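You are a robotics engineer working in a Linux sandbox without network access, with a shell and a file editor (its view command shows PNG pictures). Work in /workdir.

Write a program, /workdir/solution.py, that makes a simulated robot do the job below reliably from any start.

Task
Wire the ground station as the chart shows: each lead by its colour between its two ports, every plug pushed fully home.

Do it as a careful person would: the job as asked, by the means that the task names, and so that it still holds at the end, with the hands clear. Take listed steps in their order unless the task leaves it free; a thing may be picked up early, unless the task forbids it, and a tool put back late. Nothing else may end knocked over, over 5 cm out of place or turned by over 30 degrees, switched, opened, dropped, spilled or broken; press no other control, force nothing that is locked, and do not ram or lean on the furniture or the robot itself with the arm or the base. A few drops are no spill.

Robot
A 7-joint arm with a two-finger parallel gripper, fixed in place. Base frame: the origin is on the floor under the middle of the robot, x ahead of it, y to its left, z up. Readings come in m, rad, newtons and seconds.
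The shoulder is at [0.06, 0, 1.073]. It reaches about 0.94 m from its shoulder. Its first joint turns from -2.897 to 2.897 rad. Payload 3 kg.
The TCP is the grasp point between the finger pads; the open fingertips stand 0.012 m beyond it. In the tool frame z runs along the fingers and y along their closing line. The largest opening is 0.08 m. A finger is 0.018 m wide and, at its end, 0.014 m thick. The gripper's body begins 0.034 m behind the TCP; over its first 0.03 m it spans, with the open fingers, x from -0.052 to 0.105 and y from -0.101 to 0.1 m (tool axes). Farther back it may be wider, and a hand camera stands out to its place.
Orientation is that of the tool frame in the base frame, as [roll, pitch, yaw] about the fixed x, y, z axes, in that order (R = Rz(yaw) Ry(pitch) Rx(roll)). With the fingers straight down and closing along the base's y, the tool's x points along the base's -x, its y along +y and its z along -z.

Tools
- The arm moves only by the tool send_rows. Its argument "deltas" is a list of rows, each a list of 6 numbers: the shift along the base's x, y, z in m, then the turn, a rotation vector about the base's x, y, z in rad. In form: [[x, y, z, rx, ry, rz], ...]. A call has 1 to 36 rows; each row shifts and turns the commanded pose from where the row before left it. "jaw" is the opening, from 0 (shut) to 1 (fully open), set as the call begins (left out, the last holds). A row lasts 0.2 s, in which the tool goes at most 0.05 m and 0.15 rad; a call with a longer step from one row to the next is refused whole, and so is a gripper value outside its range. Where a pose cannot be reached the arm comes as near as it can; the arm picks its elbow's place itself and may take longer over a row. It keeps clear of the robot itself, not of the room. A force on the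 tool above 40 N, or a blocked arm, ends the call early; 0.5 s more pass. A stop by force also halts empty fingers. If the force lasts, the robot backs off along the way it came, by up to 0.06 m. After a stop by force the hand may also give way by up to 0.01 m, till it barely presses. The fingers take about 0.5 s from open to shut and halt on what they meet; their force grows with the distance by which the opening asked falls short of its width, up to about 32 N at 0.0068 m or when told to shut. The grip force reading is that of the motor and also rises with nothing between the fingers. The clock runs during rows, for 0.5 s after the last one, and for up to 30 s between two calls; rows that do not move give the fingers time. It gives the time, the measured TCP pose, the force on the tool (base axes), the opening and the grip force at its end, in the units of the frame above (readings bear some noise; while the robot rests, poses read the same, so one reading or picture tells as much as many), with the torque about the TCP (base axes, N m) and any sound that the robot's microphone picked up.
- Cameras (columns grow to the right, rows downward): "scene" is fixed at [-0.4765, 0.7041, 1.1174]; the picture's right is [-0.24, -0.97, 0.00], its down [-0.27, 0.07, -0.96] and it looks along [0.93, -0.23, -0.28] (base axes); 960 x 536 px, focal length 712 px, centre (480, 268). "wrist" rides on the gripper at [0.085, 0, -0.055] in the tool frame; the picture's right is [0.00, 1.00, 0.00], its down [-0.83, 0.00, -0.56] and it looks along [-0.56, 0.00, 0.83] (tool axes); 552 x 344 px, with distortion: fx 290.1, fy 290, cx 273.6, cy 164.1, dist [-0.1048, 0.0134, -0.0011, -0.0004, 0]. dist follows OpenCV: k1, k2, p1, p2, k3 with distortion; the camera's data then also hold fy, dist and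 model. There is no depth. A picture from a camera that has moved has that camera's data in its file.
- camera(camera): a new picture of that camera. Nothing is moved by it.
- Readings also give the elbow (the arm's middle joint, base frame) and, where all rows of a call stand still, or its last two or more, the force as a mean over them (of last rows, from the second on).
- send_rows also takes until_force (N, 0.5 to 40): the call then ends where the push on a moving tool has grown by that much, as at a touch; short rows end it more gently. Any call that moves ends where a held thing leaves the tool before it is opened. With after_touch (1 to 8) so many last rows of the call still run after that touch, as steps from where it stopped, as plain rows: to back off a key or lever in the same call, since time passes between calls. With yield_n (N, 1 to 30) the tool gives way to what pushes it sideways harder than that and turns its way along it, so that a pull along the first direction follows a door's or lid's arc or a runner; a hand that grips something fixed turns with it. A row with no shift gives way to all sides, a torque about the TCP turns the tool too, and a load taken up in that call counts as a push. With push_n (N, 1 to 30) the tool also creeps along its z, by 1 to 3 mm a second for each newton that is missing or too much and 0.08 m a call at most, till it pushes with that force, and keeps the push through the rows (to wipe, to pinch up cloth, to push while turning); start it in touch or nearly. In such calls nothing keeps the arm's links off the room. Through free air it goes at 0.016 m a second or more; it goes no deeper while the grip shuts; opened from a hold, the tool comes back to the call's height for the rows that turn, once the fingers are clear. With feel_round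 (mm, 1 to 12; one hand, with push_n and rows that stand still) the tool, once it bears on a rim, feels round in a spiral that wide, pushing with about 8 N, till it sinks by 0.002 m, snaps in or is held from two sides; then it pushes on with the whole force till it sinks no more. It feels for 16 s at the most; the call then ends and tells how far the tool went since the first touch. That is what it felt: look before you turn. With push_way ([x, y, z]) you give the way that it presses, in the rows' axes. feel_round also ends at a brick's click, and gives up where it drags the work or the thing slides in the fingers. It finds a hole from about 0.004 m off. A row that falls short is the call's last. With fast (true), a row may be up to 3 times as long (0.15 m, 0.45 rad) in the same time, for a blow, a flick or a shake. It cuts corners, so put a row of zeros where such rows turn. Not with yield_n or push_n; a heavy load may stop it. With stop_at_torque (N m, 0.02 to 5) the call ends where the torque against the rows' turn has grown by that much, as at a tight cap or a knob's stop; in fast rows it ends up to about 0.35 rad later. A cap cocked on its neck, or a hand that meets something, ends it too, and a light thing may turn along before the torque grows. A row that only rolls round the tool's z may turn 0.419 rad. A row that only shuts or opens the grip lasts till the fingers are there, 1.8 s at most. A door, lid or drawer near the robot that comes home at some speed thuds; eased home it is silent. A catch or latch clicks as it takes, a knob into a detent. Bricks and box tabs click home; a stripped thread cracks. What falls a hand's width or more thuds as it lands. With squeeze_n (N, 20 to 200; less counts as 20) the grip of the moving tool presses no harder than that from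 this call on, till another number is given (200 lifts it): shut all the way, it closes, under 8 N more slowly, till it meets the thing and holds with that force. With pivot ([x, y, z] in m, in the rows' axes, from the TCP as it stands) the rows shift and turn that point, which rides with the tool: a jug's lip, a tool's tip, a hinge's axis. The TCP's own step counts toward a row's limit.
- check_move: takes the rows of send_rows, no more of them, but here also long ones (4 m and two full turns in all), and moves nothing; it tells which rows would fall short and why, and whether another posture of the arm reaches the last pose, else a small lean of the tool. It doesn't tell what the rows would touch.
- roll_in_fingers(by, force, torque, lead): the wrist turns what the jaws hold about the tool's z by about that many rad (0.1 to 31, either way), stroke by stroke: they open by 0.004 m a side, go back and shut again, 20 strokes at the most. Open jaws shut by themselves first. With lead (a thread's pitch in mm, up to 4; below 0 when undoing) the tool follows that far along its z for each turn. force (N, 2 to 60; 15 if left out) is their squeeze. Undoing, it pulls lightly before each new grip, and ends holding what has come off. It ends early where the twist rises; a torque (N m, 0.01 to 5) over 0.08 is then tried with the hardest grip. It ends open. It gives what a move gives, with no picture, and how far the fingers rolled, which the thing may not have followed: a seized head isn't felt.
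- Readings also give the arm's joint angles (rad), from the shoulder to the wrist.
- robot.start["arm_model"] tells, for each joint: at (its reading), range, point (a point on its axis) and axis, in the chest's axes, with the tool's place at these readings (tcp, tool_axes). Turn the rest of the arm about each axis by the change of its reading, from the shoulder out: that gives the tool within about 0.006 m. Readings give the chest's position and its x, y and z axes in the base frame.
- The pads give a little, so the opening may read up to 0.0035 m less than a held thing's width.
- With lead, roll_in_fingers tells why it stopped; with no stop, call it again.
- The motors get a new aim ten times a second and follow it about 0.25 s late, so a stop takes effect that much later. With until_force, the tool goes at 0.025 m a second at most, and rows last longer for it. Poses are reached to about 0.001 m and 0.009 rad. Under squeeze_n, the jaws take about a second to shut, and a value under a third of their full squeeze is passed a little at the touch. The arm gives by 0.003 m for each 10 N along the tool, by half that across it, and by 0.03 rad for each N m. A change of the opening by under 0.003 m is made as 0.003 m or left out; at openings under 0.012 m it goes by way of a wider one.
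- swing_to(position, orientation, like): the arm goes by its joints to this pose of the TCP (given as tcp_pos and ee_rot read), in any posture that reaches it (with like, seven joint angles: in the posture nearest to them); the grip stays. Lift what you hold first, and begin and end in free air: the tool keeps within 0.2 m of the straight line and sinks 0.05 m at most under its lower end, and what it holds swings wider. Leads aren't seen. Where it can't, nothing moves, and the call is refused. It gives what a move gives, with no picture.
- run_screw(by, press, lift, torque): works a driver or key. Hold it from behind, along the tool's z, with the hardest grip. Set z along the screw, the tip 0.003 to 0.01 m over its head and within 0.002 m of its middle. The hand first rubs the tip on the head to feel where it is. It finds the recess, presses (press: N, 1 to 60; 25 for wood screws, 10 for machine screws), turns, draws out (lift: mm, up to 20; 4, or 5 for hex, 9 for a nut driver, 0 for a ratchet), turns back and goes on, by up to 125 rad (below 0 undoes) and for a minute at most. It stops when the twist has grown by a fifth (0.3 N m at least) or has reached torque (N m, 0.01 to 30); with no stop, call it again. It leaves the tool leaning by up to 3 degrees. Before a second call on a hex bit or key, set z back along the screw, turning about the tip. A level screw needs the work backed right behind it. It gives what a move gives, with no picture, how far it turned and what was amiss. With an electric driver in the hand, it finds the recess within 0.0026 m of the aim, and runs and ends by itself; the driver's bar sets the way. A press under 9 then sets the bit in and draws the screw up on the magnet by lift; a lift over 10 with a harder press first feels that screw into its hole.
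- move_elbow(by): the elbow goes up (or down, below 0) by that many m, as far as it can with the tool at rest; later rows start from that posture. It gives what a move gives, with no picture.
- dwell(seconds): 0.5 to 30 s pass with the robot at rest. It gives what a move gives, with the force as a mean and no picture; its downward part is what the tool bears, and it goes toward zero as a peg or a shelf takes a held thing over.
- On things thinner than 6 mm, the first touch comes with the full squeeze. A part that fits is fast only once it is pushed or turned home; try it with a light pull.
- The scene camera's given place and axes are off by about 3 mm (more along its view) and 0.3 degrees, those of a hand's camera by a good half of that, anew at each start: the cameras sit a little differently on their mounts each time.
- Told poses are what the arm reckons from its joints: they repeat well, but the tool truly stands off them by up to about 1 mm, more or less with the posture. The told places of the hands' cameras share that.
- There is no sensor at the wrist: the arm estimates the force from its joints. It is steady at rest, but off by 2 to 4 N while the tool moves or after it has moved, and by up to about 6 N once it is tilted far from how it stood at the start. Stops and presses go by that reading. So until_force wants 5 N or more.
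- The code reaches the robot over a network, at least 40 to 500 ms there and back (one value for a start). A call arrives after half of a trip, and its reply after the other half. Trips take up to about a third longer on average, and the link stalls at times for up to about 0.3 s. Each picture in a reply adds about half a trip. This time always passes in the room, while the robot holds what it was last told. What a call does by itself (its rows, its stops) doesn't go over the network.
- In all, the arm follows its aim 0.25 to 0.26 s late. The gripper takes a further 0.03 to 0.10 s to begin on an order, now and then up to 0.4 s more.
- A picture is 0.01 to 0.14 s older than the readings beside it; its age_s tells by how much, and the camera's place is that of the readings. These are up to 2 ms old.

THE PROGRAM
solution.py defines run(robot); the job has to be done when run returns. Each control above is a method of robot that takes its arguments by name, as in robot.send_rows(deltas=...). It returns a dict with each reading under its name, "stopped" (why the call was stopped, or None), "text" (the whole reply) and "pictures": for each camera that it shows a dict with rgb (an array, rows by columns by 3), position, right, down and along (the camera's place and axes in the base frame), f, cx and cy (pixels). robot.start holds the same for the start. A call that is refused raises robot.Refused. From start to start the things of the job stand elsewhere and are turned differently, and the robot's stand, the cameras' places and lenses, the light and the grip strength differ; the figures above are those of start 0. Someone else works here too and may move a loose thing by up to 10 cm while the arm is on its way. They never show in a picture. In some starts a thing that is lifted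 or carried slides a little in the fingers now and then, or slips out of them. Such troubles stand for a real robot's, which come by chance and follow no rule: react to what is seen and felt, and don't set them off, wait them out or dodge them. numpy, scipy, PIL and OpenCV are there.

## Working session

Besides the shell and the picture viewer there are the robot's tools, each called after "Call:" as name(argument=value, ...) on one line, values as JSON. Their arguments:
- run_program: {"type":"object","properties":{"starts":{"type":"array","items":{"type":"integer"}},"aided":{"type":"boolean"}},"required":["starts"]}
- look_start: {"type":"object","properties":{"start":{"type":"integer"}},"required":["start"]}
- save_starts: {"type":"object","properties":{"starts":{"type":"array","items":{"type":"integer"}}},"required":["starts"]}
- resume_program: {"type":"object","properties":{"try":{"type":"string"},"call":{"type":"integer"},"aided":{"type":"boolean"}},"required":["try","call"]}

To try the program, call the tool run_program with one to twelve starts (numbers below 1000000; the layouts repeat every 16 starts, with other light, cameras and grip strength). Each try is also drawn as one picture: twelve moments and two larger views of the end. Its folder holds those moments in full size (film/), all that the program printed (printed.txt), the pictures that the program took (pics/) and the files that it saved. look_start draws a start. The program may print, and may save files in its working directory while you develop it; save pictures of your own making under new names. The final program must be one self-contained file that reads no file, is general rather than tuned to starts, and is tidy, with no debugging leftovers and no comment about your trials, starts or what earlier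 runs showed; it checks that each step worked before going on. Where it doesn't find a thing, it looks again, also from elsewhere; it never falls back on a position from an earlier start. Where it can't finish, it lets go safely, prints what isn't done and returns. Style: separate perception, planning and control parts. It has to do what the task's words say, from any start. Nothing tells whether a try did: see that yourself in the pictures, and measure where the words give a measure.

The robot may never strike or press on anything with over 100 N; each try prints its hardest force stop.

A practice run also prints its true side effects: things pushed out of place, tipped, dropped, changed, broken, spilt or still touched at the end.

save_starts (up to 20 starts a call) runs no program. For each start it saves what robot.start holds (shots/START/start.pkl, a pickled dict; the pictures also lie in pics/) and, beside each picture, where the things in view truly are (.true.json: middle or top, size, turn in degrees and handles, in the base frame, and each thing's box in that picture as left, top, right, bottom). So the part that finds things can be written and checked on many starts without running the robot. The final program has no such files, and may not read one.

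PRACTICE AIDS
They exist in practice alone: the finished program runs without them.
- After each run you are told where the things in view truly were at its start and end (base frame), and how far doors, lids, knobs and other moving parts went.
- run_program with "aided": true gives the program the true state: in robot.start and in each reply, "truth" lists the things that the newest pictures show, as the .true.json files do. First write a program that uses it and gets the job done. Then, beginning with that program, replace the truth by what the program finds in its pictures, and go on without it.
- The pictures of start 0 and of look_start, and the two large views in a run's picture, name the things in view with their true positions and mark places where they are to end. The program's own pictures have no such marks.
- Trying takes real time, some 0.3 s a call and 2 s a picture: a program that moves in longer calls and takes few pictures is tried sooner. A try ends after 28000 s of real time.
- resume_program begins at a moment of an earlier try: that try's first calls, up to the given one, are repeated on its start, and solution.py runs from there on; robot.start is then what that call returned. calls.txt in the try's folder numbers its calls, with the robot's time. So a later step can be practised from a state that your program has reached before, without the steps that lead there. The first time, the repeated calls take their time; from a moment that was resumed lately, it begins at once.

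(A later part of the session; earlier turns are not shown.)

```bash
cd /workdir; ls -l --time-style=full-iso runs/010_start*/{solution.py,log.txt} | awk '{print $7,$9}' | cut -c1-8,19- | tr '\n' ' '; echo; dev/brief.sh 010_start0 010_start1 010_start3 010_start11 010_start6 | cut -c1-170; grep -v "^ send\|^  pic" runs/010_start9/log.txt | cut -c1-200
```

```text
17:18:22 runs/010_start0/log.txt 16:57:16 runs/010_start0/solution.py 17:13:26 runs/010_start1/log.txt 16:56:57 runs/010_start1/solution.py 17:20:03 runs/010_start11/log.txt 16:57:17 runs/010_start11/solution.py 16:57:24 runs/010_start14/log.txt 16:57:17 runs/010_start14/solution.py 17:16:11 runs/010_start3/log.txt 16:56:57 runs/010_start3/solution.py 16:57:24 runs/010_start5/log.txt 16:57:17 runs/010_start5/solution.py 17:24:38 runs/010_start6/log.txt 16:56:57 runs/010_start6/solution.py 16:57:34 runs/010_start9/log.txt 16:56:58 runs/010_start9/solution.py 
# 010_start0

m0 10/10 red@1>None c0.0 NOTE rest [-180.  172.]
m1 10/10 white@93>None c0.0 NOTE rest [-131.  143.]
m2 10/10 white@150>None c0.0 NOTE rest [156. 192.]
m3 10/10 white@159>None c0.3 NOTE rest [-41. 173.]
m4 10/10 green@234>0 c0.0 [r0.6 o0.5 u1.6 dp3] feel* OK g-0.2
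m5 9/9 green@288>2 c0.0 [r0.3 o1.4 u0.7 dp0] feel* OK g-0.2
m6 8/8 yellow@346>6 c0.0 [r0.4 o1.7 u1.1 dp0] p20* OK g-0.7
m7 7/7 yellow@263>1 c0.5 [r0.7 o0.4 u0.8 dp0] p20* OK g-0.7
m8 6/6 blue@522>5 c0.0 [r0.6 o0.1 u1.3 dp0] feel* OK g-0.9
m9 5/5 blue@580>3 c0.0 [r0.2 o0.5 u0.2 dp0] feel* OK g-1.1
m10 4/4 white@-39>7 c0.2 [r0.0 o0.4 u2.3 dp1] p20* OK g-0.4
m11 3/3 white@26>9 c1.8 [r0.4 o-0.1 u-1.6 dp-9] p20 p30 FAIL g4.8 REFUSED 0.0122 NOTE rest [146. 186.]
m12 3/3 white@147>9 c0.2 [r-0.1 o1.2 u2.6 dp-0] feel* OK g-0.5
m13 2/2 red@57>4 c0.0 [r-0.1 o1.2 u1.0 dp0] feel p20* OK g0.4
m14 1/1 red@7>8 c0.4 [r0.2 o0.8 u0.1 dp-3] feel p20 p30* FAIL g-0.5 REFUSED 0.0122 NOTE rest [-42. 171.]
m15 1/1 red@-40>8 c0.2 [r0.4 o0.8 u1.6 dp4] feel p20 p30* OK g-0.9
m16 0/0
# 010_start1

m0 10/10 red@-4>None c0.0 NOTE rest [-211.  172.]
m1 10/10 red@48>None c0.0 NOTE rest [-151.  171.]
m2 10/10 white@145>None c0.0 NOTE rest [-101.  171.]
m3 10/10 white@197>None c0.0 NOTE rest [166. 212.]
m4 10/10 green@246>0 c0.0 [r-0.2 o0.8 u0.2 dp0] feel* OK g0.2
m5 9/9 green@301>2 c0.9 [r0.4 o-0.3 u0.6 dp0] feel* OK g-0.1
m6 8/8 white@146>None c0.3 NOTE rest [-12. 172.]
m7 8/8 yellow@402>6 c0.0 [r0.1 o0.5 u1.0 dp-1] feel* OK g0.2
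m8 7/7 yellow@323>1 c0.0 [r-0.2 o1.3 u1.3 dp0] feel* OK g0.5
m9 6/6 blue@445>3 c0.3 [r0.4 o-1.5 u0.4 dp0] p20* OK g-2.1
m10 5/5 blue@376>5 c0.5 [r0.4 o-1.6 u0.5 dp0] p20* OK g-1.9
m11 4/4 white@-12>7 c0.2 [r0.4 o0.5 u0.7 dp0] p20* OK g-0.7
m12 3/3 white@76>9 c1.9 MISS
m13 3/3 red@-161>4 c0.0 [r0.1 o0.9 u0.4 dp0] feel* OK g-0.5
m14 2/2 red@-75>8 c0.3 [r0.6 o0.8 u0.2 dp0] feel* OK g-0.3
m15 1/1 white@85>9 c0.0 [r0.3 o0.6 u1.9 dp1] feel* OK g-0.2
m16 0/0
# 010_start3

m0 10/10 red@-5>None c0.0 NOTE rest [-161.  173.]
m1 10/10 white@136>None c0.0 NOTE rest [-121.  132.]
m2 10/10 white@177>None c0.1 NOTE rest [156. 192.]
m3 10/10 white@157>None c0.4 NOTE rest [-32. 172.]
m4 10/10 green@269>0 c0.0 [r0.1 o0.8 u1.0 dp0] feel* OK g-0.5
m5 9/9 green@321>2 c0.4 [r0.2 o-1.3 u-0.3 dp1] p20* OK g-2.2
m6 8/8 yellow@374>1 c0.5 [r-0.2 o1.8 u0.4 dp1] feel* OK g0.4
m7 7/7 yellow@353>6 c0.3 [r0.6 o0.5 u1.1 dp0] p20* OK g-1.3
m8 6/6 blue@472>5 c0.2 [r-0.2 o0.1 u1.0 dp0] feel* OK g-0.6
m9 5/5 blue@529>3 c0.2 [r0.2 o-0.7 u0.8 dp0] feel* OK g-1.9
m10 4/4 white@-32>7 c0.2 [r-0.1 o-0.3 u0.2 dp0] feel* OK g-1.2
m11 2/3 white@19>9 c3.0 [r0.6 o0.3 u2.8 dp-14] feel FAIL g12.7 REFUSED 0.0122 NOTE rest [156. 188.]
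m12 3/3 white@155>9 c0.2 [r-0.1 o1.2 u-0.1 dp0] feel* OK g-1.4
m13 2/2 red@58>4 c0.9 [r0.4 o1.3 u1.1 dp0] feel* OK g0.4
m14 1/1 red@-9>8 c0.4 [r0.0 o0.4 u1.3 dp0] feel* OK g-0.7
m15 0/0
# 010_start11

m0 10/10 blue@369>None c0.0 NOTE rest [552. 173.]
m1 10/10 red@3>None c0.2 NOTE rest [-200.  202.]
m2 10/10 red@62>None c0.0 NOTE rest [-151.  172.]
m3 10/10 white@213>None c0.8 MISS
m4 10/10 white@214>None c0.8 NOTE rest [-82. 171.]
m5 10/10 white@268>None c0.0 NOTE rest [-32. 162.]
m6 10/10 green@51>0 c0.0 [r-0.5 o-0.1 u1.1 dp0] feel* OK g-0.1
m7 9/9 green@282>2 c0.0 [r-0.2 o1.4 u2.1 dp-1] feel* OK g0.6
m8 8/8 yellow@384>6 c0.2 [r-0.1 o1.5 u1.1 dp3] p20 p30* OK g-1.5
m9 7/7 yellow@321>1 c0.2 [r-0.3 o0.7 u0.3 dp1] p20* OK g-0.0
m10 6/6 blue@444>5 c0.0 [r-0.1 o-0.1 u0.6 dp0] p20* OK g-1.1
m11 5/5 blue@509>3 c0.5 [r0.1 o-1.6 u-0.2 dp-1] feel* OK g-2.9
m12 4/4 white@-76>7 c0.0 [r-0.3 o0.1 u-0.0 dp-0] p20* OK g-1.6
m13 3/3 white@43>9 c1.8 REFUSED 0.0137 NOTE rest [168. 199.]
m14 3/3 white@63>None c0.6 CORD NOTE rest [168. 240.]
m15 4/4 NOTE emptied {2} white@143>9 c0.2 [r0.5 o0.3 u1.2 dp0] feel* OK g-1.2
m16 3/3 green@151>2 c0.5 [r0.3 o0.7 u0.9 dp0] feel* OK g0.2
m17 2/2 red@-150>4 c0.0 [r0.2 o0.3 u1.2 dp3] feel p20* OK g-0.8
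m18 1/1 red@-66>8 c0.5 [r0.0 o-0.3 u0.2 dp0] feel p20 p30 FAIL g2.3 REFUSED 0.0122 NOTE rest [-62. 161.]
m19 1/1 red@-60>8 c0.2 [r-0.3 o0.0 u-0.6 dp0] feel* OK g-1.9
m20 0/0
# 010_start6

m0 10/10 red@20>None c0.0 NOTE rest [-201.  212.]
m1 10/10 red@73>None c0.0 NOTE rest [-161.  173.]
m2 10/10 white@148>None c0.0 NOTE rest [-102.  172.]
m3 10/10 white@199>None c1.1 NOTE rest [-42. 168.]
m4 10/10 green@224>0 c0.2 [r-0.4 o-0.2 u0.7 dp0] feel* OK g-0.1
m5 9/9 green@227>2 c0.2 [r0.2 o-0.2 u1.6 dp0] feel* OK g-0.0
m6 8/8 yellow@393>6 c0.0 [r-0.0 o0.3 u0.9 dp-1] feel* OK g-0.4
m7 7/7 yellow@321>1 c0.4 [r-0.5 o0.3 u2.0 dp0] feel* OK g-0.3
m8 6/6 blue@448>3 c3.4 MISS
m9 6/6 blue@445>None c1.5 CORD
m10 5/6 blue@412>None c2.2 CORD NOTE rest [486. 263.]
m11 6/6 blue@416>3 c0.2 [r-0.5 o0.2 u0.5 dp2] feel* OK g-1.0
m12 5/5 white@-61>7 c0.2 [r0.1 o-0.2 u1.0 dp0] feel* OK g-1.0
m13 4/4 blue@395>None c14.2 CORD MISS STOP( the force on the tool passed )
m14 2/4 white@13>9 c0.0 REFUSED 0.0119 NOTE rest [ 86. 172.]
m15 4/4 blue@390>None c9.4 CORD MISS
m16 4/4 white@106>9 c0.2 REFUSED 0.0119 NOTE rest [206. 171.]
m17 4/4 white@229>9 c0.1 REFUSED 0.014 NOTE rest [286. 172.]
m18 4/4 white@294>9 c0.1 [r0.7 o0.4 u0.5 dp0] feel p20 p30 FAIL g7.5 REFUSED 0.0119 NOTE rest [344. 172.]
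m19 5/5 NOTE emptied {0} blue@387>None c9.8 CORD MISS
m20 5/5 blue@390>5 c2.0 [r0.6 o-2.1 u-1.3 dp-6] feel p20 p30 FAIL g1.1 REFUSED 0.0119 NOTE rest [415. 172.]
m21 5/5 blue@412>5 c0.5 [r0.7 o0.3 u-0.3 dp-0] feel* OK g-0.7
station [ 0.9  0.3  1.3 -3.   2.9 -0.1] 0.7404 [4, 4, 4, 6, 4, 3, 5, 4, 5, 4]
chart ['green', 'yellow', 'green', 'blue', 'red', 'blue', 'yellow', 'white', 'red', 'white']
== map 0 10 
```

```bash
cd /workdir; ls; wc -l src/*.py dev/*.py; cat build.sh; cat src/a_base.py src/b_station.py
```

```text
build.sh
dev
pics
runs
shots
solution.py
src
start0
  193 src/a_base.py
  201 src/b_station.py
   67 src/c_chart.py
  293 src/d_leads.py
  306 src/e_plan.py
  102 src/f_arm.py
  224 src/g_job.py
   25 dev/collect.py
   36 dev/debug.py
   23 dev/geo.py
   22 dev/lib.py
   24 dev/load.py
   17 dev/mont.py
   10 dev/runlib.py
   35 dev/t1.py
   15 dev/t10.py
   11 dev/t11.py
   13 dev/t12.py
   45 dev/t2.py
   23 dev/t3.py
   28 dev/t4.py
   21 dev/t5.py
   12 dev/t6.py
    6 dev/t7.py
   34 dev/t8.py
   14 dev/t9.py
 1800 total
#!/bin/bash
cd /workdir
if [ "$1" = final ]; then cat src/*.py | grep -v '#DBG' > solution.py; else cat src/*.py dev/debug.py > solution.py; echo "$2" >> solution.py; fi
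python3 -c "import ast;ast.parse(open('solution.py').read())"
"""Wires the ground station: reads the chart, then plugs in each lead, plug by plug.

The file has four parts: geometry, perception, planning and control.
Lengths are in metres and angles in radians, in the robot's base frame unless said otherwise.
"""
import itertools
from dataclasses import astuple, dataclass, replace
from functools import cached_property

import cv2
import numpy as np
from scipy.ndimage import gaussian_filter1d, map_coordinates
from scipy.optimize import least_squares
from scipy.spatial.transform import Rotation

# ======================================================================================
# Geometry: the measures of the things, frames and cameras
# ======================================================================================

UP = np.array([0.0, 0.0, 1.0])
COLOURS = ("red", "green", "blue", "yellow", "white")


@dataclass(frozen=True)
class DeviceType:
    name: str
    shade: int      # channel in case_masks: blue, red or dark
    middle: float   # usual place along the row, from the first port
    width: float
    depth: float
    ports: tuple    # (label, offset to the right of the middle, length of the pin that it takes)


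POWER_PIN, VIDEO_PIN = 0.009, 0.013
DEVICE_TYPES = (
    DeviceType("receiver", 0, 0.024, 0.108, 0.072, (("POWER", -0.024, POWER_PIN), ("OUT", 0.024, VIDEO_PIN))),
    DeviceType("hub", 1, 0.182, 0.148, 0.082,
               (("9 V", -0.046, POWER_PIN), ("5 V", 0.0, POWER_PIN), ("12 V", 0.046, POWER_PIN))),
    DeviceType("recorder", 2, 0.358, 0.148, 0.076,
               (("POWER", -0.046, POWER_PIN), ("IN", 0.0, VIDEO_PIN), ("OUT", 0.046, VIDEO_PIN))),
    DeviceType("monitor", 2, 0.528, 0.136, 0.058, (("POWER", -0.024, POWER_PIN), ("IN", 0.024, VIDEO_PIN))),
)
ROW_LENGTH = 0.552      # first port to last port
CASE_HEIGHT = 0.066
PORT_HEIGHT = 0.036
USUAL_BENCH_Z = 0.74    # first guess only; the bench's height is measured

BODY_LENGTH, BODY_WIDTH = 0.028, 0.013      # a plug's grip
RELIEF_LENGTH = 0.011                       # the cone between grip and cord
CORD_RADIUS, CORD_LENGTH = 0.002, 0.42


def unit(v):
    return v / np.linalg.norm(v)


def heading(yaw):
    return np.array([np.cos(yaw), np.sin(yaw), 0.0])


def wrap(angle):
    return (angle + np.pi) % (2 * np.pi) - np.pi


def turn(vector):
    return Rotation.from_rotvec(vector).as_matrix()


TOOL_TO_LEVEL = np.diag([-1.0, 1.0, -1.0])


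@dataclass(frozen=True)
class Pose:
    """The TCP with the fingers down, tipped by tilt toward yaw and rolled about that heading.

    The camera trails behind. The yaw is not wrapped, so it also says which way round the wrist has gone.
    """
    position: np.ndarray
    yaw: float
    tilt: float
    roll: float = 0.0

    @classmethod
    def of(cls, reading, near_yaw):
        level = Rotation.from_euler("xyz", reading["ee_rot"]).as_matrix() @ TOOL_TO_LEVEL
        yaw, roll, pitch = Rotation.from_matrix(level).as_euler("ZXY")
        return cls(np.array(reading["tcp_pos"]), near_yaw + wrap(yaw - near_yaw), -pitch, roll)

    @cached_property
    def axes(self):
        """The hand's forward, left and up; up runs from the fingertips to the wrist."""
        return Rotation.from_euler("ZXY", [self.yaw, self.roll, -self.tilt]).as_matrix()

    def shifted(self, by):
        return replace(self, position=self.position + by)

    def angle_to(self, other):
        return abs(other.yaw - self.yaw) + np.hypot(other.tilt - self.tilt, other.roll - self.roll)

    def toward(self, other, share):
        return Pose(*(a + share * (b - a) for a, b in zip(astuple(self), astuple(other))))


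@dataclass(frozen=True)
class Stand:
    """An upright frame on the bench: right along a face, out from it toward the robot, and up."""
    origin: np.ndarray
    yaw: float      # the heading into the face

    @property
    def ahead(self):
        return heading(self.yaw)

    @property
    def right(self):
        return np.cross(self.ahead, UP)

    @cached_property
    def axes(self):
        return np.column_stack([self.right, -self.ahead, UP])

    def at(self, right, out, up):
        return self.origin + np.stack(np.broadcast_arrays(right, out, up), -1) @ self.axes.T

    def local(self, points):
        return (points - self.origin) @ self.axes


@dataclass
class View:
    """A picture with its camera. The axes' columns are right, down and along."""
    rgb: np.ndarray
    position: np.ndarray
    axes: np.ndarray
    focal: np.ndarray
    centre: np.ndarray
    dist: np.ndarray
    hand: tuple = None      # (pose, opening) for the wrist camera

    @classmethod
    def of(cls, picture, hand=None):
        axes = np.column_stack([picture["right"], picture["down"], picture["along"]])
        return cls(np.ascontiguousarray(picture["rgb"]), np.array(picture["position"], float), axes,
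                   np.array([picture["f"], picture.get("fy", picture["f"])]),
                   np.array([picture["cx"], picture["cy"]]), np.array(picture.get("dist", [0.0] * 5), float), hand)

    def corrected(self, mount):
        """The view with the camera shifted and turned on its mount by six numbers in its own axes."""
        return replace(self, position=self.position + self.axes @ mount[:3], axes=self.axes @ turn(mount[3:]))

    def project(self, points):
        """Pixels of the points; those behind the camera or far outside its field land far off the picture."""
        p = (np.asarray(points) - self.position) @ self.axes
        depth = np.maximum(p[..., 2], 1e-4)
        x, y = p[..., 0] / depth, p[..., 1] / depth
        k1, k2, p1, p2, k3 = self.dist
        r2 = x * x + y * y
        gain = 1 + r2 * (k1 + r2 * (k2 + r2 * k3))
        bent = np.stack([x * gain + 2 * p1 * x * y + p2 * (r2 + 2 * x * x),
                         y * gain + p1 * (r2 + 2 * y * y) + 2 * p2 * x * y], -1)
        return np.clip(bent * self.focal + self.centre, -5000, 5000)

    def rays(self, pixels):
        flat = ((np.asarray(pixels, float) - self.centre) / self.focal).reshape(-1, 1, 2)
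        xy = cv2.undistortPoints(flat, np.eye(3), self.dist).reshape(-1, 2)
        return (np.column_stack([xy, np.ones(len(xy))]) @ self.axes.T).reshape(np.shape(pixels)[:-1] + (3,))

    def on_level(self, pixels, z):
        rays = self.rays(pixels)
        return self.position + rays * ((z - self.position[2]) / rays[..., 2:])

    def shows(self, point, margin):
        u, v = self.project(point)
        return margin < u < self.rgb.shape[1] - margin and margin < v < self.rgb.shape[0] - margin

    def sample(self, image, points, mode=cv2.INTER_LINEAR):
        """The image's values at a grid of points; zero outside the picture."""
        uv = self.project(points).astype(np.float32)
        return cv2.remap(image, uv[..., 0], uv[..., 1], mode)


def lattice(low, high, step):
    axes = [np.linspace(a, b, max(1, int(np.ceil((b - a) / step)) + 1)) for a, b in zip(low, high)]
    return np.stack(np.meshgrid(*axes), -1).reshape(-1, 3)


def box_corners(low, high):
    return np.array(list(itertools.product(*zip(low, high))))


def paint_hull(mask, view, points):
    cv2.fillConvexPoly(mask, cv2.convexHull(np.rint(view.project(points)).astype(np.int32)), 1)


# ======================================================================================
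# Perception: the station
# ======================================================================================

@dataclass(frozen=True)
class Port:
    name: str
    centre: np.ndarray
    yaw: float
    pin: float


@dataclass
class Station:
    """The four devices, each as the frame at the foot of its face's middle."""
    stands: list

    @classmethod
    def in_row(cls, row):
        return cls([Stand(row.at(kind.middle, 0, 0), row.yaw) for kind in DEVICE_TYPES])

    @property
    def bench_z(self):
        return self.stands[0].origin[2]

    @cached_property
    def ports(self):
        return [Port(f"{kind.name} {label}", stand.at(offset, 0, PORT_HEIGHT), stand.yaw, pin)
                for kind, stand in zip(DEVICE_TYPES, self.stands) for label, offset, pin in kind.ports]

    @cached_property
    def row(self):
        first, last = self.ports[0].centre, self.ports[-1].centre
        ahead = np.cross(UP, last - first)
        return Stand(first - PORT_HEIGHT * UP, np.arctan2(ahead[1], ahead[0]))


def case_masks(rgb):
    """Where the picture is blue, red and dark grey, with the lettering closed over."""
    smooth = cv2.medianBlur(rgb, 5).astype(np.float32) + 4
    r, g, b = np.moveaxis(smooth, 2, 0)
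    masks = ((b > 1.5 * r) & (b > 1.15 * g), (r > 1.9 * g) & (g < 1.3 * b),
             (smooth.max(2) < 1.35 * smooth.min(2)) & (g < 130))
    return np.dstack([cv2.morphologyEx(m.astype(np.uint8), cv2.MORPH_CLOSE, np.ones((9, 9))) for m in masks])


def row_template():
    """Footprint samples (right, ahead, shade, weight) about the hub's middle: cases count, their rims count against."""
    samples = []
    for kind in DEVICE_TYPES:
        for right, ahead in itertools.product(np.arange(-0.08, 0.081, 0.008), np.arange(-0.012, 0.1, 0.008)):
            if abs(right) < kind.width / 2 + 0.012 and ahead < kind.depth + 0.012:
                inside = abs(right) < kind.width / 2 and 0 < ahead < kind.depth
                samples.append((kind.middle - DEVICE_TYPES[1].middle + right, ahead - 0.04, kind.shade,
                                1.0 if inside else -0.7))
    return np.array(samples)


def find_row(view):
    """The row of devices, to a centimetre or two, from any picture that shows it; None if it isn't there."""
    cell = 0.004
    ticks = np.arange(-1.2, 1.2, cell)
    x, y = np.meshgrid(ticks, ticks)
    masks = case_masks(view.rgb)
    footprint = np.minimum.reduce([view.sample(masks, np.dstack([x, y, np.full_like(x, USUAL_BENCH_Z + h)]),
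                                               cv2.INTER_NEAREST) for h in (0.004, 0.035, 0.064)])
    footprint = cv2.GaussianBlur(footprint.astype(np.float32), (0, 0), 1.5)
    right, ahead, shade, weight = row_template().T
    shift_x, shift_y = (s.reshape(-1, 1) for s in np.meshgrid(np.arange(-8, 9), np.arange(-8, 9)))
    red = cv2.blur(footprint[..., 1], (19, 19))
    best_score, best = 0.25, None
    for _ in range(3):
        j, i = np.unravel_index(red.argmax(), red.shape)
        red[max(j - 30, 0):j + 30, max(i - 30, 0):i + 30] = 0
        for yaw in np.radians(np.arange(-180, 180, 2)):
            cols = i + shift_x + np.rint((right * np.sin(yaw) + ahead * np.cos(yaw)) / cell).astype(int)
            rows = j + shift_y + np.rint((ahead * np.sin(yaw) - right * np.cos(yaw)) / cell).astype(int)
            found = footprint[rows.clip(0, len(ticks) - 1), cols.clip(0, len(ticks) - 1), shade.astype(int)]
            scores = found @ weight / (weight > 0).sum()
            k = scores.argmax()
            if scores[k] > best_score:
                hub = np.array([ticks[i] + shift_x[k, 0] * cell, ticks[j] + shift_y[k, 0] * cell, USUAL_BENCH_Z])
                best_score, best = scores[k], Stand(Stand(hub, yaw).at(-DEVICE_TYPES[1].middle, 0.04, 0), yaw)
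    return best


def ring_response(view, stand, right, reach, step):
    """How like a port's rings the face looks, within reach of a place on it; rows run downward."""
    half = int(0.009 / step)
    ticks = np.arange(-half, half + 1) * step
    radius = np.hypot(*np.meshgrid(ticks, ticks))
    rings = np.exp(-((radius - 0.00725) / 0.0009) ** 2) + 0.4 * np.exp(-((radius - 0.003) / 0.0009) ** 2)
    span = half + int(reach / step)
    across, down = np.meshgrid(np.arange(-span, span + 1) * step, np.arange(-span, span + 1) * step)
    patch = view.sample(view.rgb[..., 1].astype(np.float32), stand.at(right + across, 0, PORT_HEIGHT - down),
                        cv2.INTER_CUBIC)
    return cv2.matchTemplate(patch, rings.astype(np.float32), cv2.TM_CCOEFF_NORMED)


def response_peak(response, step):
    """The best match as (score, shift to the right, shift upward)."""
    _, score, _, (col, row) = cv2.minMaxLoc(response)
    middle = (len(response) - 1) / 2
    return score, (col - middle) * step, (middle - row) * step


def place_devices(view, row):
    """Each device by its pattern of rings in a picture of the whole row; None if one isn't found."""
    stands, step = [], 0.0005
    for kind, stand in zip(DEVICE_TYPES, Station.in_row(row).stands):
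        response = np.mean([ring_response(view, stand, offset, 0.022, step) for _, offset, _ in kind.ports], 0)
        score, right, up = response_peak(response, step)
        if score < 0.4:
            return None
        middle = view.on_level(view.project(stand.at(right, 0, PORT_HEIGHT + up)), row.origin[2] + PORT_HEIGHT)
        stands.append(Stand(middle - PORT_HEIGHT * UP, row.yaw))
    yaw = Station(stands).row.yaw
    return Station([Stand(stand.origin, yaw) for stand in stands])


def sight_rings(view, station, reach):
    """The pixel of every port's rings that the view shows whole, by the port's number."""
    sightings, step = {}, 0.0001
    hidden = cv2.dilate(finger_mask(view), np.ones((3, 3)))
    for number, port in enumerate(station.ports):
        face = Stand(port.centre - PORT_HEIGHT * UP, port.yaw)
        corners = face.at(np.array([-0.008, 0.008, 0.008, -0.008]), 0, PORT_HEIGHT + np.array([-0.008, -0.008, 0.008, 0.008]))
        to_port = port.centre - view.position
        if (unit(to_port) @ face.ahead < 0.5 or np.linalg.norm(to_port) > 0.5
                or not all(view.shows(c, 4) for c in corners) or view.sample(hidden, corners[None]).any()):
            continue
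        score, right, up = response_peak(ring_response(view, face, 0, reach, step), step)
        if score > 0.6 and max(abs(right), abs(up)) < reach - 2 * step:
            sightings[number] = view.project(face.at(right, 0, PORT_HEIGHT + up))
    return sightings


def pad_seams(view):
    """The ends of the four edges, two on each finger, where the black pad meets the grey finger."""
    pose, opening = view.hand
    rear = [(-0.0092, opening / 2 + 0.0094, up) for up in (-0.007, 0.005)]
    top = [(forward, opening / 2 + 0.0071, 0.0077) for forward in (-0.005, 0.005)]
    return pose.position + np.vstack([[rear, top], np.array([rear, top]) * (1, -1, 1)]) @ pose.axes.T


def sight_seams(view):
    """Each pad seam as a pixel on it and its normal in the picture."""
    grey, steps = view.rgb.astype(np.float32).mean(2), np.arange(-18, 18, 0.1)
    seams = []
    for start, end in view.project(pad_seams(view)):
        normal = unit(np.array([end[1] - start[1], start[0] - end[0]]))
        normal *= np.sign(normal[0] * (start[0] - view.centre[0]))
        pixels = np.linspace(start, end, 25)[:, None] + steps[:, None] * normal
        profile = map_coordinates(grey, [pixels[..., 1], pixels[..., 0]], order=1).mean(0)
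        seams.append(((start + end) / 2 + steps[gaussian_filter1d(profile, 8, order=1).argmax()] * normal, normal))
    return np.array(seams)


def adjust(views, station, mount, reach):
    """Fits the devices, the bench's height and the wrist camera's mount to the rings and fingers in raw views.

    Returns the station, the mount and how often each port was seen.
    """
    sightings = [sight_rings(view.corrected(mount), station, reach) for view in views]
    on_seams, normals = np.median([sight_seams(view.corrected(mount)) for view in views], 0).swapaxes(0, 1)

    def unpack(v):
        stands = [Stand(np.array([x, y, v[6]]), yaw) for x, y, yaw in v[7:19].reshape(4, 3)]
        return Station(stands), v[:6], v[19:].reshape(-1, 3)

    def residuals(v):
        fitted, fitted_mount, arm_errors = unpack(v)
        centres = np.array([port.centre for port in fitted.ports])
        seams = views[0].corrected(fitted_mount).project(pad_seams(views[0]).mean(1))
        parts = [fitted_mount[:3] / 0.002, fitted_mount[3:] / 0.004, arm_errors.ravel() / 0.0004,
                 wrap(v[9:19:3] - fitted.row.yaw) / 0.03, ((seams - on_seams) * normals).sum(1) / 0.4]
        for view, seen, error in zip(views, sightings, arm_errors):
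            if seen:
                pixels = view.corrected(fitted_mount).project(centres[list(seen)] - error)
                parts.append((pixels - np.array(list(seen.values()))).ravel() / 0.2)
        return np.concatenate(parts)

    first = np.concatenate([mount, [station.bench_z]] + [[*s.origin[:2], s.yaw] for s in station.stands]
                           + [np.zeros(3 * len(views))])
    fit = least_squares(residuals, first, loss="soft_l1", f_scale=2.0, x_scale=0.001, max_nfev=30)
    fitted, fitted_mount, _ = unpack(fit.x)
    return fitted, fitted_mount, [sum(n in seen for seen in sightings) for n in range(len(station.ports))]


def finger_mask(view):
    """Where the fingers stand in a wrist picture."""
    mask = np.zeros(view.rgb.shape[:2], np.uint8)
    pose, opening = view.hand
    sections = ((-0.0100, 0.0, 0.0150), (0.008, 0.0, 0.0165), (0.009, 0.007, 0.018), (0.040, 0.018, 0.042))
    for side, pair in itertools.product((-1, 1), zip(sections, sections[1:])):
        corners = np.array([(forward, side * (opening / 2 + left), up)
                            for up, inner, outer in pair for left in (inner, outer) for forward in (-0.0098, 0.0098)])
        paint_hull(mask, view, pose.position + corners @ pose.axes.T)
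    return mask
```

```bash
cd /workdir; cat src/c_chart.py src/d_leads.py
```

```text
# ======================================================================================
# Perception: colours and the chart
# ======================================================================================

def log_colour(rgb):
    """Redness, yellowness and brightness on a log scale, where light and colour cast only add an offset."""
    r, g, b = np.moveaxis(np.log(rgb.astype(np.float32) + 6), -1, 0)
    return np.stack([r - g, g - b, (r + g + b) / 3], -1)


def ramp(value, low, high):
    return np.clip((value - low) / (high - low), 0, 1)


def largest_blob(mask, thickness):
    mask = cv2.morphologyEx(mask.astype(np.uint8), cv2.MORPH_CLOSE, np.ones((9, 9)))
    _, labels, stats, _ = cv2.connectedComponentsWithStats(
        cv2.morphologyEx(mask, cv2.MORPH_OPEN, np.ones((thickness, thickness))))
    return labels == 1 + stats[1:, cv2.CC_STAT_AREA].argmax() if len(stats) > 1 else None


def read_chart(view, station):
    """The colour drawn at each port, left to right; None if the picture doesn't give a sound wiring.

    The chart draws the devices as panels in the row's order, with a line running down from each port.
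    """
    right, rise = np.meshgrid(np.arange(-0.08, 0.60, 0.001), np.arange(0.28, 0.06, -0.001))
    card = log_colour(view.sample(view.rgb, station.row.at(right, -0.14 - 0.42 * rise, 0.09 + 0.9 * rise),
                                  cv2.INTER_CUBIC))
    blue_panel = largest_blob(card[..., 0] + card[..., 1] < -0.45, 15)
    red_panel = largest_blob(card[..., 0] > 0.45, 15)
    if blue_panel is None or red_panel is None:
        return None
    first, width = np.flatnonzero(blue_panel.any(0))[0], red_panel.any(0).sum()
    foot = int(np.median([np.flatnonzero(column)[-1] for column in red_panel.T if column.any()]))
    for slope, drop in itertools.product((0, 0.01, -0.01, 0.02, -0.02, 0.035, -0.035), (12, 9, 15)):
        columns = np.arange(first, min(first + int(4.3 * width), card.shape[1]))
        rows = foot + drop + np.rint(slope * (columns - first - 1.5 * width)).astype(int)
        line = np.mean([card[(rows + k).clip(0, len(card) - 1), columns] for k in range(-3, 4)], 0)
        wiring = colours_along(line - np.median(line, 0))
        if wiring and all(len({port.pin for port, c in zip(station.ports, wiring) if c == colour}) == 1
                          for colour in COLOURS):
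            return wiring
    return None


def colours_along(line):
    """The ten lines that a scan across the card meets, two of each colour; None if there aren't just those."""
    redness, yellowness, brightness = cv2.GaussianBlur(line[None], (0, 0), 1.2)[0].T
    outline = np.maximum(np.roll(brightness, 5), np.roll(brightness, -5))
    signals = {"red": redness / 0.9, "green": np.minimum(-redness / 0.6, yellowness / 0.3),
               "blue": np.minimum(-redness, -yellowness) / 0.4, "yellow": (yellowness - abs(redness)) / 0.6,
               "white": np.minimum(brightness / 0.12, (brightness - outline) / 0.15)}
    taken, found = np.zeros(len(line), bool), []
    for colour, signal in signals.items():
        strengths = []
        for _ in range(3):
            k = np.where(taken, -1, signal).argmax()
            strengths.append(signal[k])
            if len(strengths) < 3:
                found.append((k, colour))
                taken[max(k - 10, 0):k + 11] = True
        if strengths[1] < 0.3 or strengths[2] > 0.6 * strengths[1]:
            return None
    return [colour for _, colour in sorted(found)]


# ======================================================================================
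# Perception: the leads
# ======================================================================================

@dataclass(frozen=True)
class Plug:
    """A plug by the middle of its grip; yaw and pitch give the way that its pin points."""
    colour: str
    centre: np.ndarray
    yaw: float
    pitch: float = 0.0
    roll: float = 0.0
    match: float = 0.0      # how well its outline covers what the pictures show, up to 1

    @cached_property
    def axes(self):
        return Rotation.from_euler("ZYX", [self.yaw, -self.pitch, self.roll]).as_matrix()

    def along(self, distance):
        return self.centre + distance * self.axes[:, 0]

    @classmethod
    def seated(cls, colour, port):
        return cls(colour, port.centre - heading(port.yaw) * BODY_LENGTH / 2, port.yaw)


def plug_parts():
    """Grip and cone, then the rooms that pin and cord may take, as the corners of convex pieces in the plug's axes."""
    half, flat, back = BODY_WIDTH / 2, BODY_WIDTH / 2 - 0.0015, -BODY_LENGTH / 2
    section = [(a * p, b * q) for a in (-1, 1) for b in (-1, 1) for p, q in ((half, flat), (flat, half))]
    angles = np.arange(12) * np.pi / 6

    def ring(x, radius):
        return [(x, radius * np.cos(a), radius * np.sin(a)) for a in angles]

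    tail = back - RELIEF_LENGTH
    return [np.array([(x, y, z) for x in (back, -back) for y, z in section]),
            np.array(ring(back, 0.0044) + ring(tail, 0.003)),
            np.array(ring(-back + 0.001, 0.003) + ring(-back + VIDEO_PIN, 0.003)),
            np.array(ring(tail, 0.003) + ring(tail - 0.012, 0.006))]


GRIP, CONE, PIN_ROOM, CORD_ROOM = plug_parts()


class Sight:
    """A wrist view sorted by colour: a share per lead colour, the bare wood, and what hides the bench."""

    def __init__(self, view, station):
        self.view = view
        self.fingers = finger_mask(view)
        cases = [np.zeros_like(self.fingers) for _ in DEVICE_TYPES]
        for mask, kind, stand in zip(cases, DEVICE_TYPES, station.stands):
            corners = box_corners((-kind.width / 2, -kind.depth, 0), (kind.width / 2, 0, CASE_HEIGHT))
            paint_hull(mask, view, stand.at(*corners.T))
        receiver, hub, every_case = (cv2.dilate(m, np.ones((3, 3))) > 0 for m in (*cases[:2], np.max(cases, 0)))
        self.cases = every_case
        self.hidden = every_case | (self.fingers > 0)
        self.lookalikes = {"blue": receiver, "red": hub, "white": every_case}
        colour = log_colour(cv2.GaussianBlur(view.rgb.astype(np.float32), (0, 0), 0.6))
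        woody = (abs(colour[..., 0] - 0.26) < 0.2) & (abs(colour[..., 1] - 0.42) < 0.2) & ~self.hidden
        wood = np.median(colour[woody], 0) if woody.sum() > 500 else np.array([0.25, 0.38, 4.8], np.float32)
        redness, yellowness, brightness = np.moveaxis(colour - wood, 2, 0)
        self.wood = (abs(redness) < 0.16) & (abs(yellowness - 1.3 * redness) < 0.16) & ~self.hidden
        weight = self.wood.astype(np.float32)
        light = cv2.blur(weight * brightness, (41, 41)) / (cv2.blur(weight, (41, 41)) + 0.02)
        coolness = -(redness + yellowness) / 2
        blue = ramp(coolness, 0.38, 0.56) * ramp(-yellowness, 0.3, 0.45)
        green = ramp(-redness, 0.2, 0.5) * ramp(yellowness - 0.5 * redness, 0.0, 0.2)
        tinted = cv2.dilate(np.maximum(blue, green), np.ones((3, 3)))
        self.shares = {
            "red": ramp(redness - 0.4 * yellowness, 0.25, 0.6), "green": green, "blue": blue,
            "yellow": ramp(yellowness - 1.5 * redness, 0.2, 0.5) * ramp(yellowness, 0.1, 0.25) * (1 - tinted),
            "white": ramp(coolness, 0.07, 0.19) * ramp(brightness - light, -0.15, 0.1) * (1 - tinted)}

    def others(self, colour):
        return np.max([share for c, share in self.shares.items() if c != colour], 0)

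    def telling(self, colour):
        """Where the picture tells whether the colour's lead is there: not behind fingers, leads or its like."""
        covered = (cv2.dilate(self.others(colour) * ~self.cases, np.ones((3, 3))) > 0.5) & (self.shares[colour] < 0.8)
        return ~(covered | (self.fingers > 0) | self.lookalikes.get(colour, False))


def outline_distance(view, centre, axes, pixels, parts=(GRIP, CONE)):
    """Signed distance in pixels from a plug's outline, negative inside."""
    distances = []
    for part in parts:
        corners = view.project(centre + part @ axes.T)
        hull = corners[cv2.convexHull(corners.astype(np.float32), returnPoints=False).ravel()]
        edges = np.roll(hull, -1, 0) - hull
        normals = np.column_stack([edges[:, 1], -edges[:, 0]]) / (np.linalg.norm(edges, axis=1)[:, None] + 1e-9)
        distances.append((pixels @ normals.T - (hull * normals).sum(1)).max(1))
    return np.min(distances, 0)


def fit_outline(sights, colour, place, spread, margins):
    """Fits the numbers of place(numbers) -> (centre, axes), each near zero by its spread, to the colour seen.

    Returns the numbers and the worst overlap of outline and colour over the sights.
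    """
    numbers = np.zeros(len(spread))
    known = [sight.telling(colour) for sight in sights]
    for margin in margins:
        centre, axes = place(numbers)
        patches = []
        for sight, usable in zip(sights, known):
            scale = sight.view.focal[0] / np.linalg.norm(centre - sight.view.position)
            rows, columns = np.nonzero(usable)
            pixels = np.column_stack([columns, rows]).astype(float)
            pixels = pixels[abs(pixels - sight.view.project(centre)).max(1) < 0.055 * scale]
            pixels = pixels[outline_distance(sight.view, centre, axes, pixels) < margin * scale + 1.5]
            unsure = (CORD_ROOM, PIN_ROOM) if colour == "white" else (CORD_ROOM,)
            pixels = pixels[(outline_distance(sight.view, centre, axes, pixels, unsure) > 0)
                            | (outline_distance(sight.view, centre, axes, pixels) < -1.5)]
            seen = sight.shares[colour][pixels[:, 1].astype(int), pixels[:, 0].astype(int)]
            patches.append((sight.view, pixels, seen, max(1.5, 0.6 * margin * scale)))

        def covers(v):
            return [np.clip(0.5 - outline_distance(view, *place(v), pixels) / soft, 0, 1)
                    for view, pixels, _, soft in patches]

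        def residuals(u):
            return np.concatenate([cover - patch[2] for cover, patch in zip(covers(u * spread), patches)] + [u])

        numbers = spread * least_squares(lambda u: residuals(u - 1), numbers / spread + 1, diff_step=0.01,
                                         max_nfev=12, ftol=1e-3).x - spread
    overlaps = [np.minimum(cover, seen).sum() / np.maximum(cover, seen).sum() if cover.sum() > 40 else 0.0
                for cover, (_, _, seen, _) in zip(covers(numbers), patches)]
    return numbers, min(overlaps)


def fit_plug(sights, plug, spread=(0.01, 0.01, 0.0002, 0.5, 0.001, 0.001)):
    """The plug's place, yaw, pitch and roll refined on the sights; by default it only slides and turns."""
    def moved(v):
        return Plug(plug.colour, plug.centre + v[:3], plug.yaw + v[3], plug.pitch + v[4], plug.roll + v[5])

    numbers, match = fit_outline(sights, plug.colour, lambda v: (moved(v).centre, moved(v).axes), np.array(spread),
                                 (0.006, 0.002))
    return replace(moved(numbers), match=match)


def fit_lying_plug(sights, plug, bench_z):
    """The plug flat on the bench, unless the sights together show that it lies on something."""
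    flat = fit_plug(sights, Plug(plug.colour, np.append(plug.centre[:2], bench_z + BODY_WIDTH / 2), plug.yaw))
    if flat.match > 0.82 or len(sights) < 2:
        return flat
    raised = fit_plug(sights, plug, (0.01, 0.01, 0.003, 0.5, 0.04, 0.04))
    return raised if raised.match > flat.match + 0.06 and raised.centre[2] > flat.centre[2] else flat


def plug_kernels(cell):
    """Filters that answer to a plug seen from above, one for each of 24 headings in the map's plane."""
    ticks = np.arange(-14, 15) * cell
    right, out = np.meshgrid(ticks, ticks)
    kernels = {}
    for angle in np.arange(24) * np.pi / 12:
        x, y = -right * np.sin(angle) - out * np.cos(angle), abs(right * np.cos(angle) - out * np.sin(angle))
        body, cone = (abs(x) < 0.013) & (y < 0.0062), (x < -0.015) & (x > -0.025) & (y < 0.003)
        beside = (abs(x) < 0.024) & (y > 0.0095) & (y < 0.0135)
        front = (x > 0.017) & (x < 0.025) & (y < 0.004)
        kernels[angle] = (0.85 * body / body.sum() + 0.15 * cone / cone.sum()
                          - 0.4 * beside / beside.sum() - 0.25 * front / front.sum()).astype(np.float32)
    return kernels


class BenchMap:
    """The bench before the row, seen from above and pieced together from several sights."""
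    CELL, LEFT = 0.002, -0.30

    def __init__(self, sights, station):
        self.sights, self.row = sights, station.row
        right, out = np.meshgrid(np.arange(self.LEFT, 0.80, self.CELL), np.arange(0, 0.44, self.CELL))
        low, high = self.row.at(right, out, 0.003), self.row.at(right, out, 0.011)
        nearest = np.full(right.shape, np.inf)
        self.shares = {colour: np.zeros(right.shape, np.float32) for colour in COLOURS}
        self.solids = {colour: np.zeros(right.shape, np.float32) for colour in COLOURS}
        self.wood = np.zeros(right.shape, bool)
        for sight in sights:
            view = sight.view
            distance = np.linalg.norm(low - view.position, axis=2)
            use = (view.sample((~sight.hidden).astype(np.float32), low) > 0.99) & (distance < nearest)
            nearest[use] = distance[use]
            self.wood[use] = view.sample(sight.wood.astype(np.float32), low)[use] > 0.5
            for colour, share in sight.shares.items():
                below = view.sample(share, low)
                self.shares[colour][use] = below[use]
                self.solids[colour][use] = np.minimum(below, view.sample(share, high))[use]
        wood = cv2.morphologyEx(self.wood.astype(np.uint8), cv2.MORPH_OPEN, np.ones((5, 5)))
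        self.top = cv2.morphologyEx(wood, cv2.MORPH_CLOSE, np.ones((25, 25))).astype(np.float32)
        near_top = cv2.dilate(self.top, np.ones((5, 5)))
        self.shares["white"] *= near_top
        self.solids["white"] *= near_top

    def value(self, image, points):
        """The map image at the places under the points; zero off the map."""
        local = self.row.local(np.asarray(points))
        cells = ((local[..., :2] - (self.LEFT, 0)) / self.CELL).reshape(1, -1, 2).astype(np.float32)
        return cv2.remap(image, cells[..., 0], cells[..., 1], cv2.INTER_LINEAR).reshape(local.shape[:-1])

    def others(self, colour):
        return np.max([share for c, share in self.shares.items() if c != colour], 0)

    def sights_of(self, point):
        """The sights that show the point's surroundings, the nearest first."""
        showing = [s for s in self.sights if s.view.shows(point, 12)
                   and not s.view.sample(s.fingers, point[None, None], cv2.INTER_NEAREST).any()]
        return sorted(showing, key=lambda s: np.linalg.norm(s.view.position - point))

    def shows_empty(self, port, colour):
        """Whether the port is in plain sight without a plug of the colour in it."""
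        disc = Stand(port.centre, port.yaw).at(*np.moveaxis(lattice((-0.004, 0, -0.004), (0.004, 0, 0.004), 0.001), 1, 0))
        sights = self.sights_of(port.centre)[:1]
        return any(s.view.sample(np.maximum(s.shares[colour], s.others(colour)), disc[None]).mean() < 0.5 for s in sights)

    def clutter_round(self, plug):
        """A function that tells for points how much of any lead lies there, the plug itself left out."""
        sight = (self.sights_of(plug.centre) or self.sights)[0]
        own = np.zeros_like(sight.fingers)
        for part in (GRIP, CONE, PIN_ROOM):
            paint_hull(own, sight.view, plug.centre + part @ plug.axes.T)
        own = cv2.dilate(own, np.ones((5, 5))) > 0
        others = np.max([s * ~own if c in (plug.colour, "white") else s for c, s in sight.shares.items()], 0)
        others = (ramp(others, 0.35, 0.7) * ~sight.hidden).astype(np.float32)
        return lambda points: sight.view.sample(others, points[None])[0]

    def find_plugs(self, colour, count):
        """Up to count loose plugs of the colour, the clearest first."""
        evidence = np.maximum(self.solids[colour], 0.35 * self.others(colour))
        kernels = plug_kernels(self.CELL)
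        answers = np.array([cv2.filter2D(evidence, -1, k, borderType=cv2.BORDER_CONSTANT) for k in kernels.values()])
        best, plugs = answers.max(0), []
        for _ in range(count + 2 if count else 0):
            j, i = np.unravel_index(best.argmax(), best.shape)
            if best[j, i] < 0.4:
                break
            centre = self.row.at(self.LEFT + i * self.CELL, j * self.CELL, BODY_WIDTH / 2)
            yaw = self.row.yaw + list(kernels)[answers[:, j, i].argmax()]
            cv2.circle(best, (int(i), int(j)), 6, 0, -1)
            sights = self.sights_of(centre)[:2]
            if sights and all(np.linalg.norm(centre - p.along(-0.005)) > 0.02 or p.match < 0.6 for p in plugs):
                plugs.append(max((fit_lying_plug(sights, Plug(colour, centre, yaw + flip), self.row.origin[2])
                                  for flip in (0, np.pi)), key=lambda p: p.match))
        kept = []
        for plug in sorted(plugs, key=lambda p: -p.match):
            if plug.match > 0.5 and all(np.linalg.norm(plug.centre - p.centre) > 0.011 for p in kept):
                kept.append(plug)
        return kept[:count]

    def trace_cord(self, plug, length):
        """Points 5 mm apart along the plug's cord, as far as it can be followed."""
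        evidence = np.maximum(self.shares[plug.colour], 0.45 * self.others(plug.colour))
        point, yaw, points = plug.along(-BODY_LENGTH / 2 - RELIEF_LENGTH), plug.yaw + np.pi, []
        bends = np.radians(np.arange(-40, 41, 4))
        while len(points) * 0.005 < length:
            ways = np.column_stack([np.cos(yaw + bends), np.sin(yaw + bends), 0 * bends])
            ahead = point + ways[:, None] * np.arange(0.004, 0.017, 0.002)[None, :, None]
            scores = self.value(evidence, ahead).mean(1) - 0.25 * bends ** 2
            if scores.max() < 0.25:
                break
            point, yaw = point + 0.005 * ways[scores.argmax()], yaw + bends[scores.argmax()]
            points.append(np.append(point[:2], self.row.origin[2] + CORD_RADIUS))
        return np.array(points).reshape(-1, 3)


@dataclass(frozen=True)
class Hold:
    """How a plug sits in the fingers: its middle from the TCP in the hand's axes, and its pitch in them."""
    colour: str
    offset: np.ndarray
    pitch: float
    match: float = 0.0

    @classmethod
    def taken(cls, plug, pose):
        """The hold that comes of shutting the fingers at the pose: they centre the plug and turn it square."""
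        forward, _, up = plug.axes[:, 0] @ pose.axes
        return cls(plug.colour, (plug.centre - pose.position) @ pose.axes * (1, 0, 1), np.arctan2(up, forward))

    def placed(self, pose):
        return pose.position + pose.axes @ self.offset, pose.axes @ turn([0, -self.pitch, 0])


def fit_hold(sight, hold):
    """The hold as the wrist camera sees it."""
    def moved(v):
        return Hold(hold.colour, hold.offset + v[:3], hold.pitch + v[3])

    numbers, match = fit_outline([sight], hold.colour, lambda v: moved(v).placed(sight.view.hand[0]),
                                 np.array([0.0007, 0.0002, 0.0007, 0.03]), (0.006, 0.003, 0.0015))
    return replace(moved(numbers), match=match)
```

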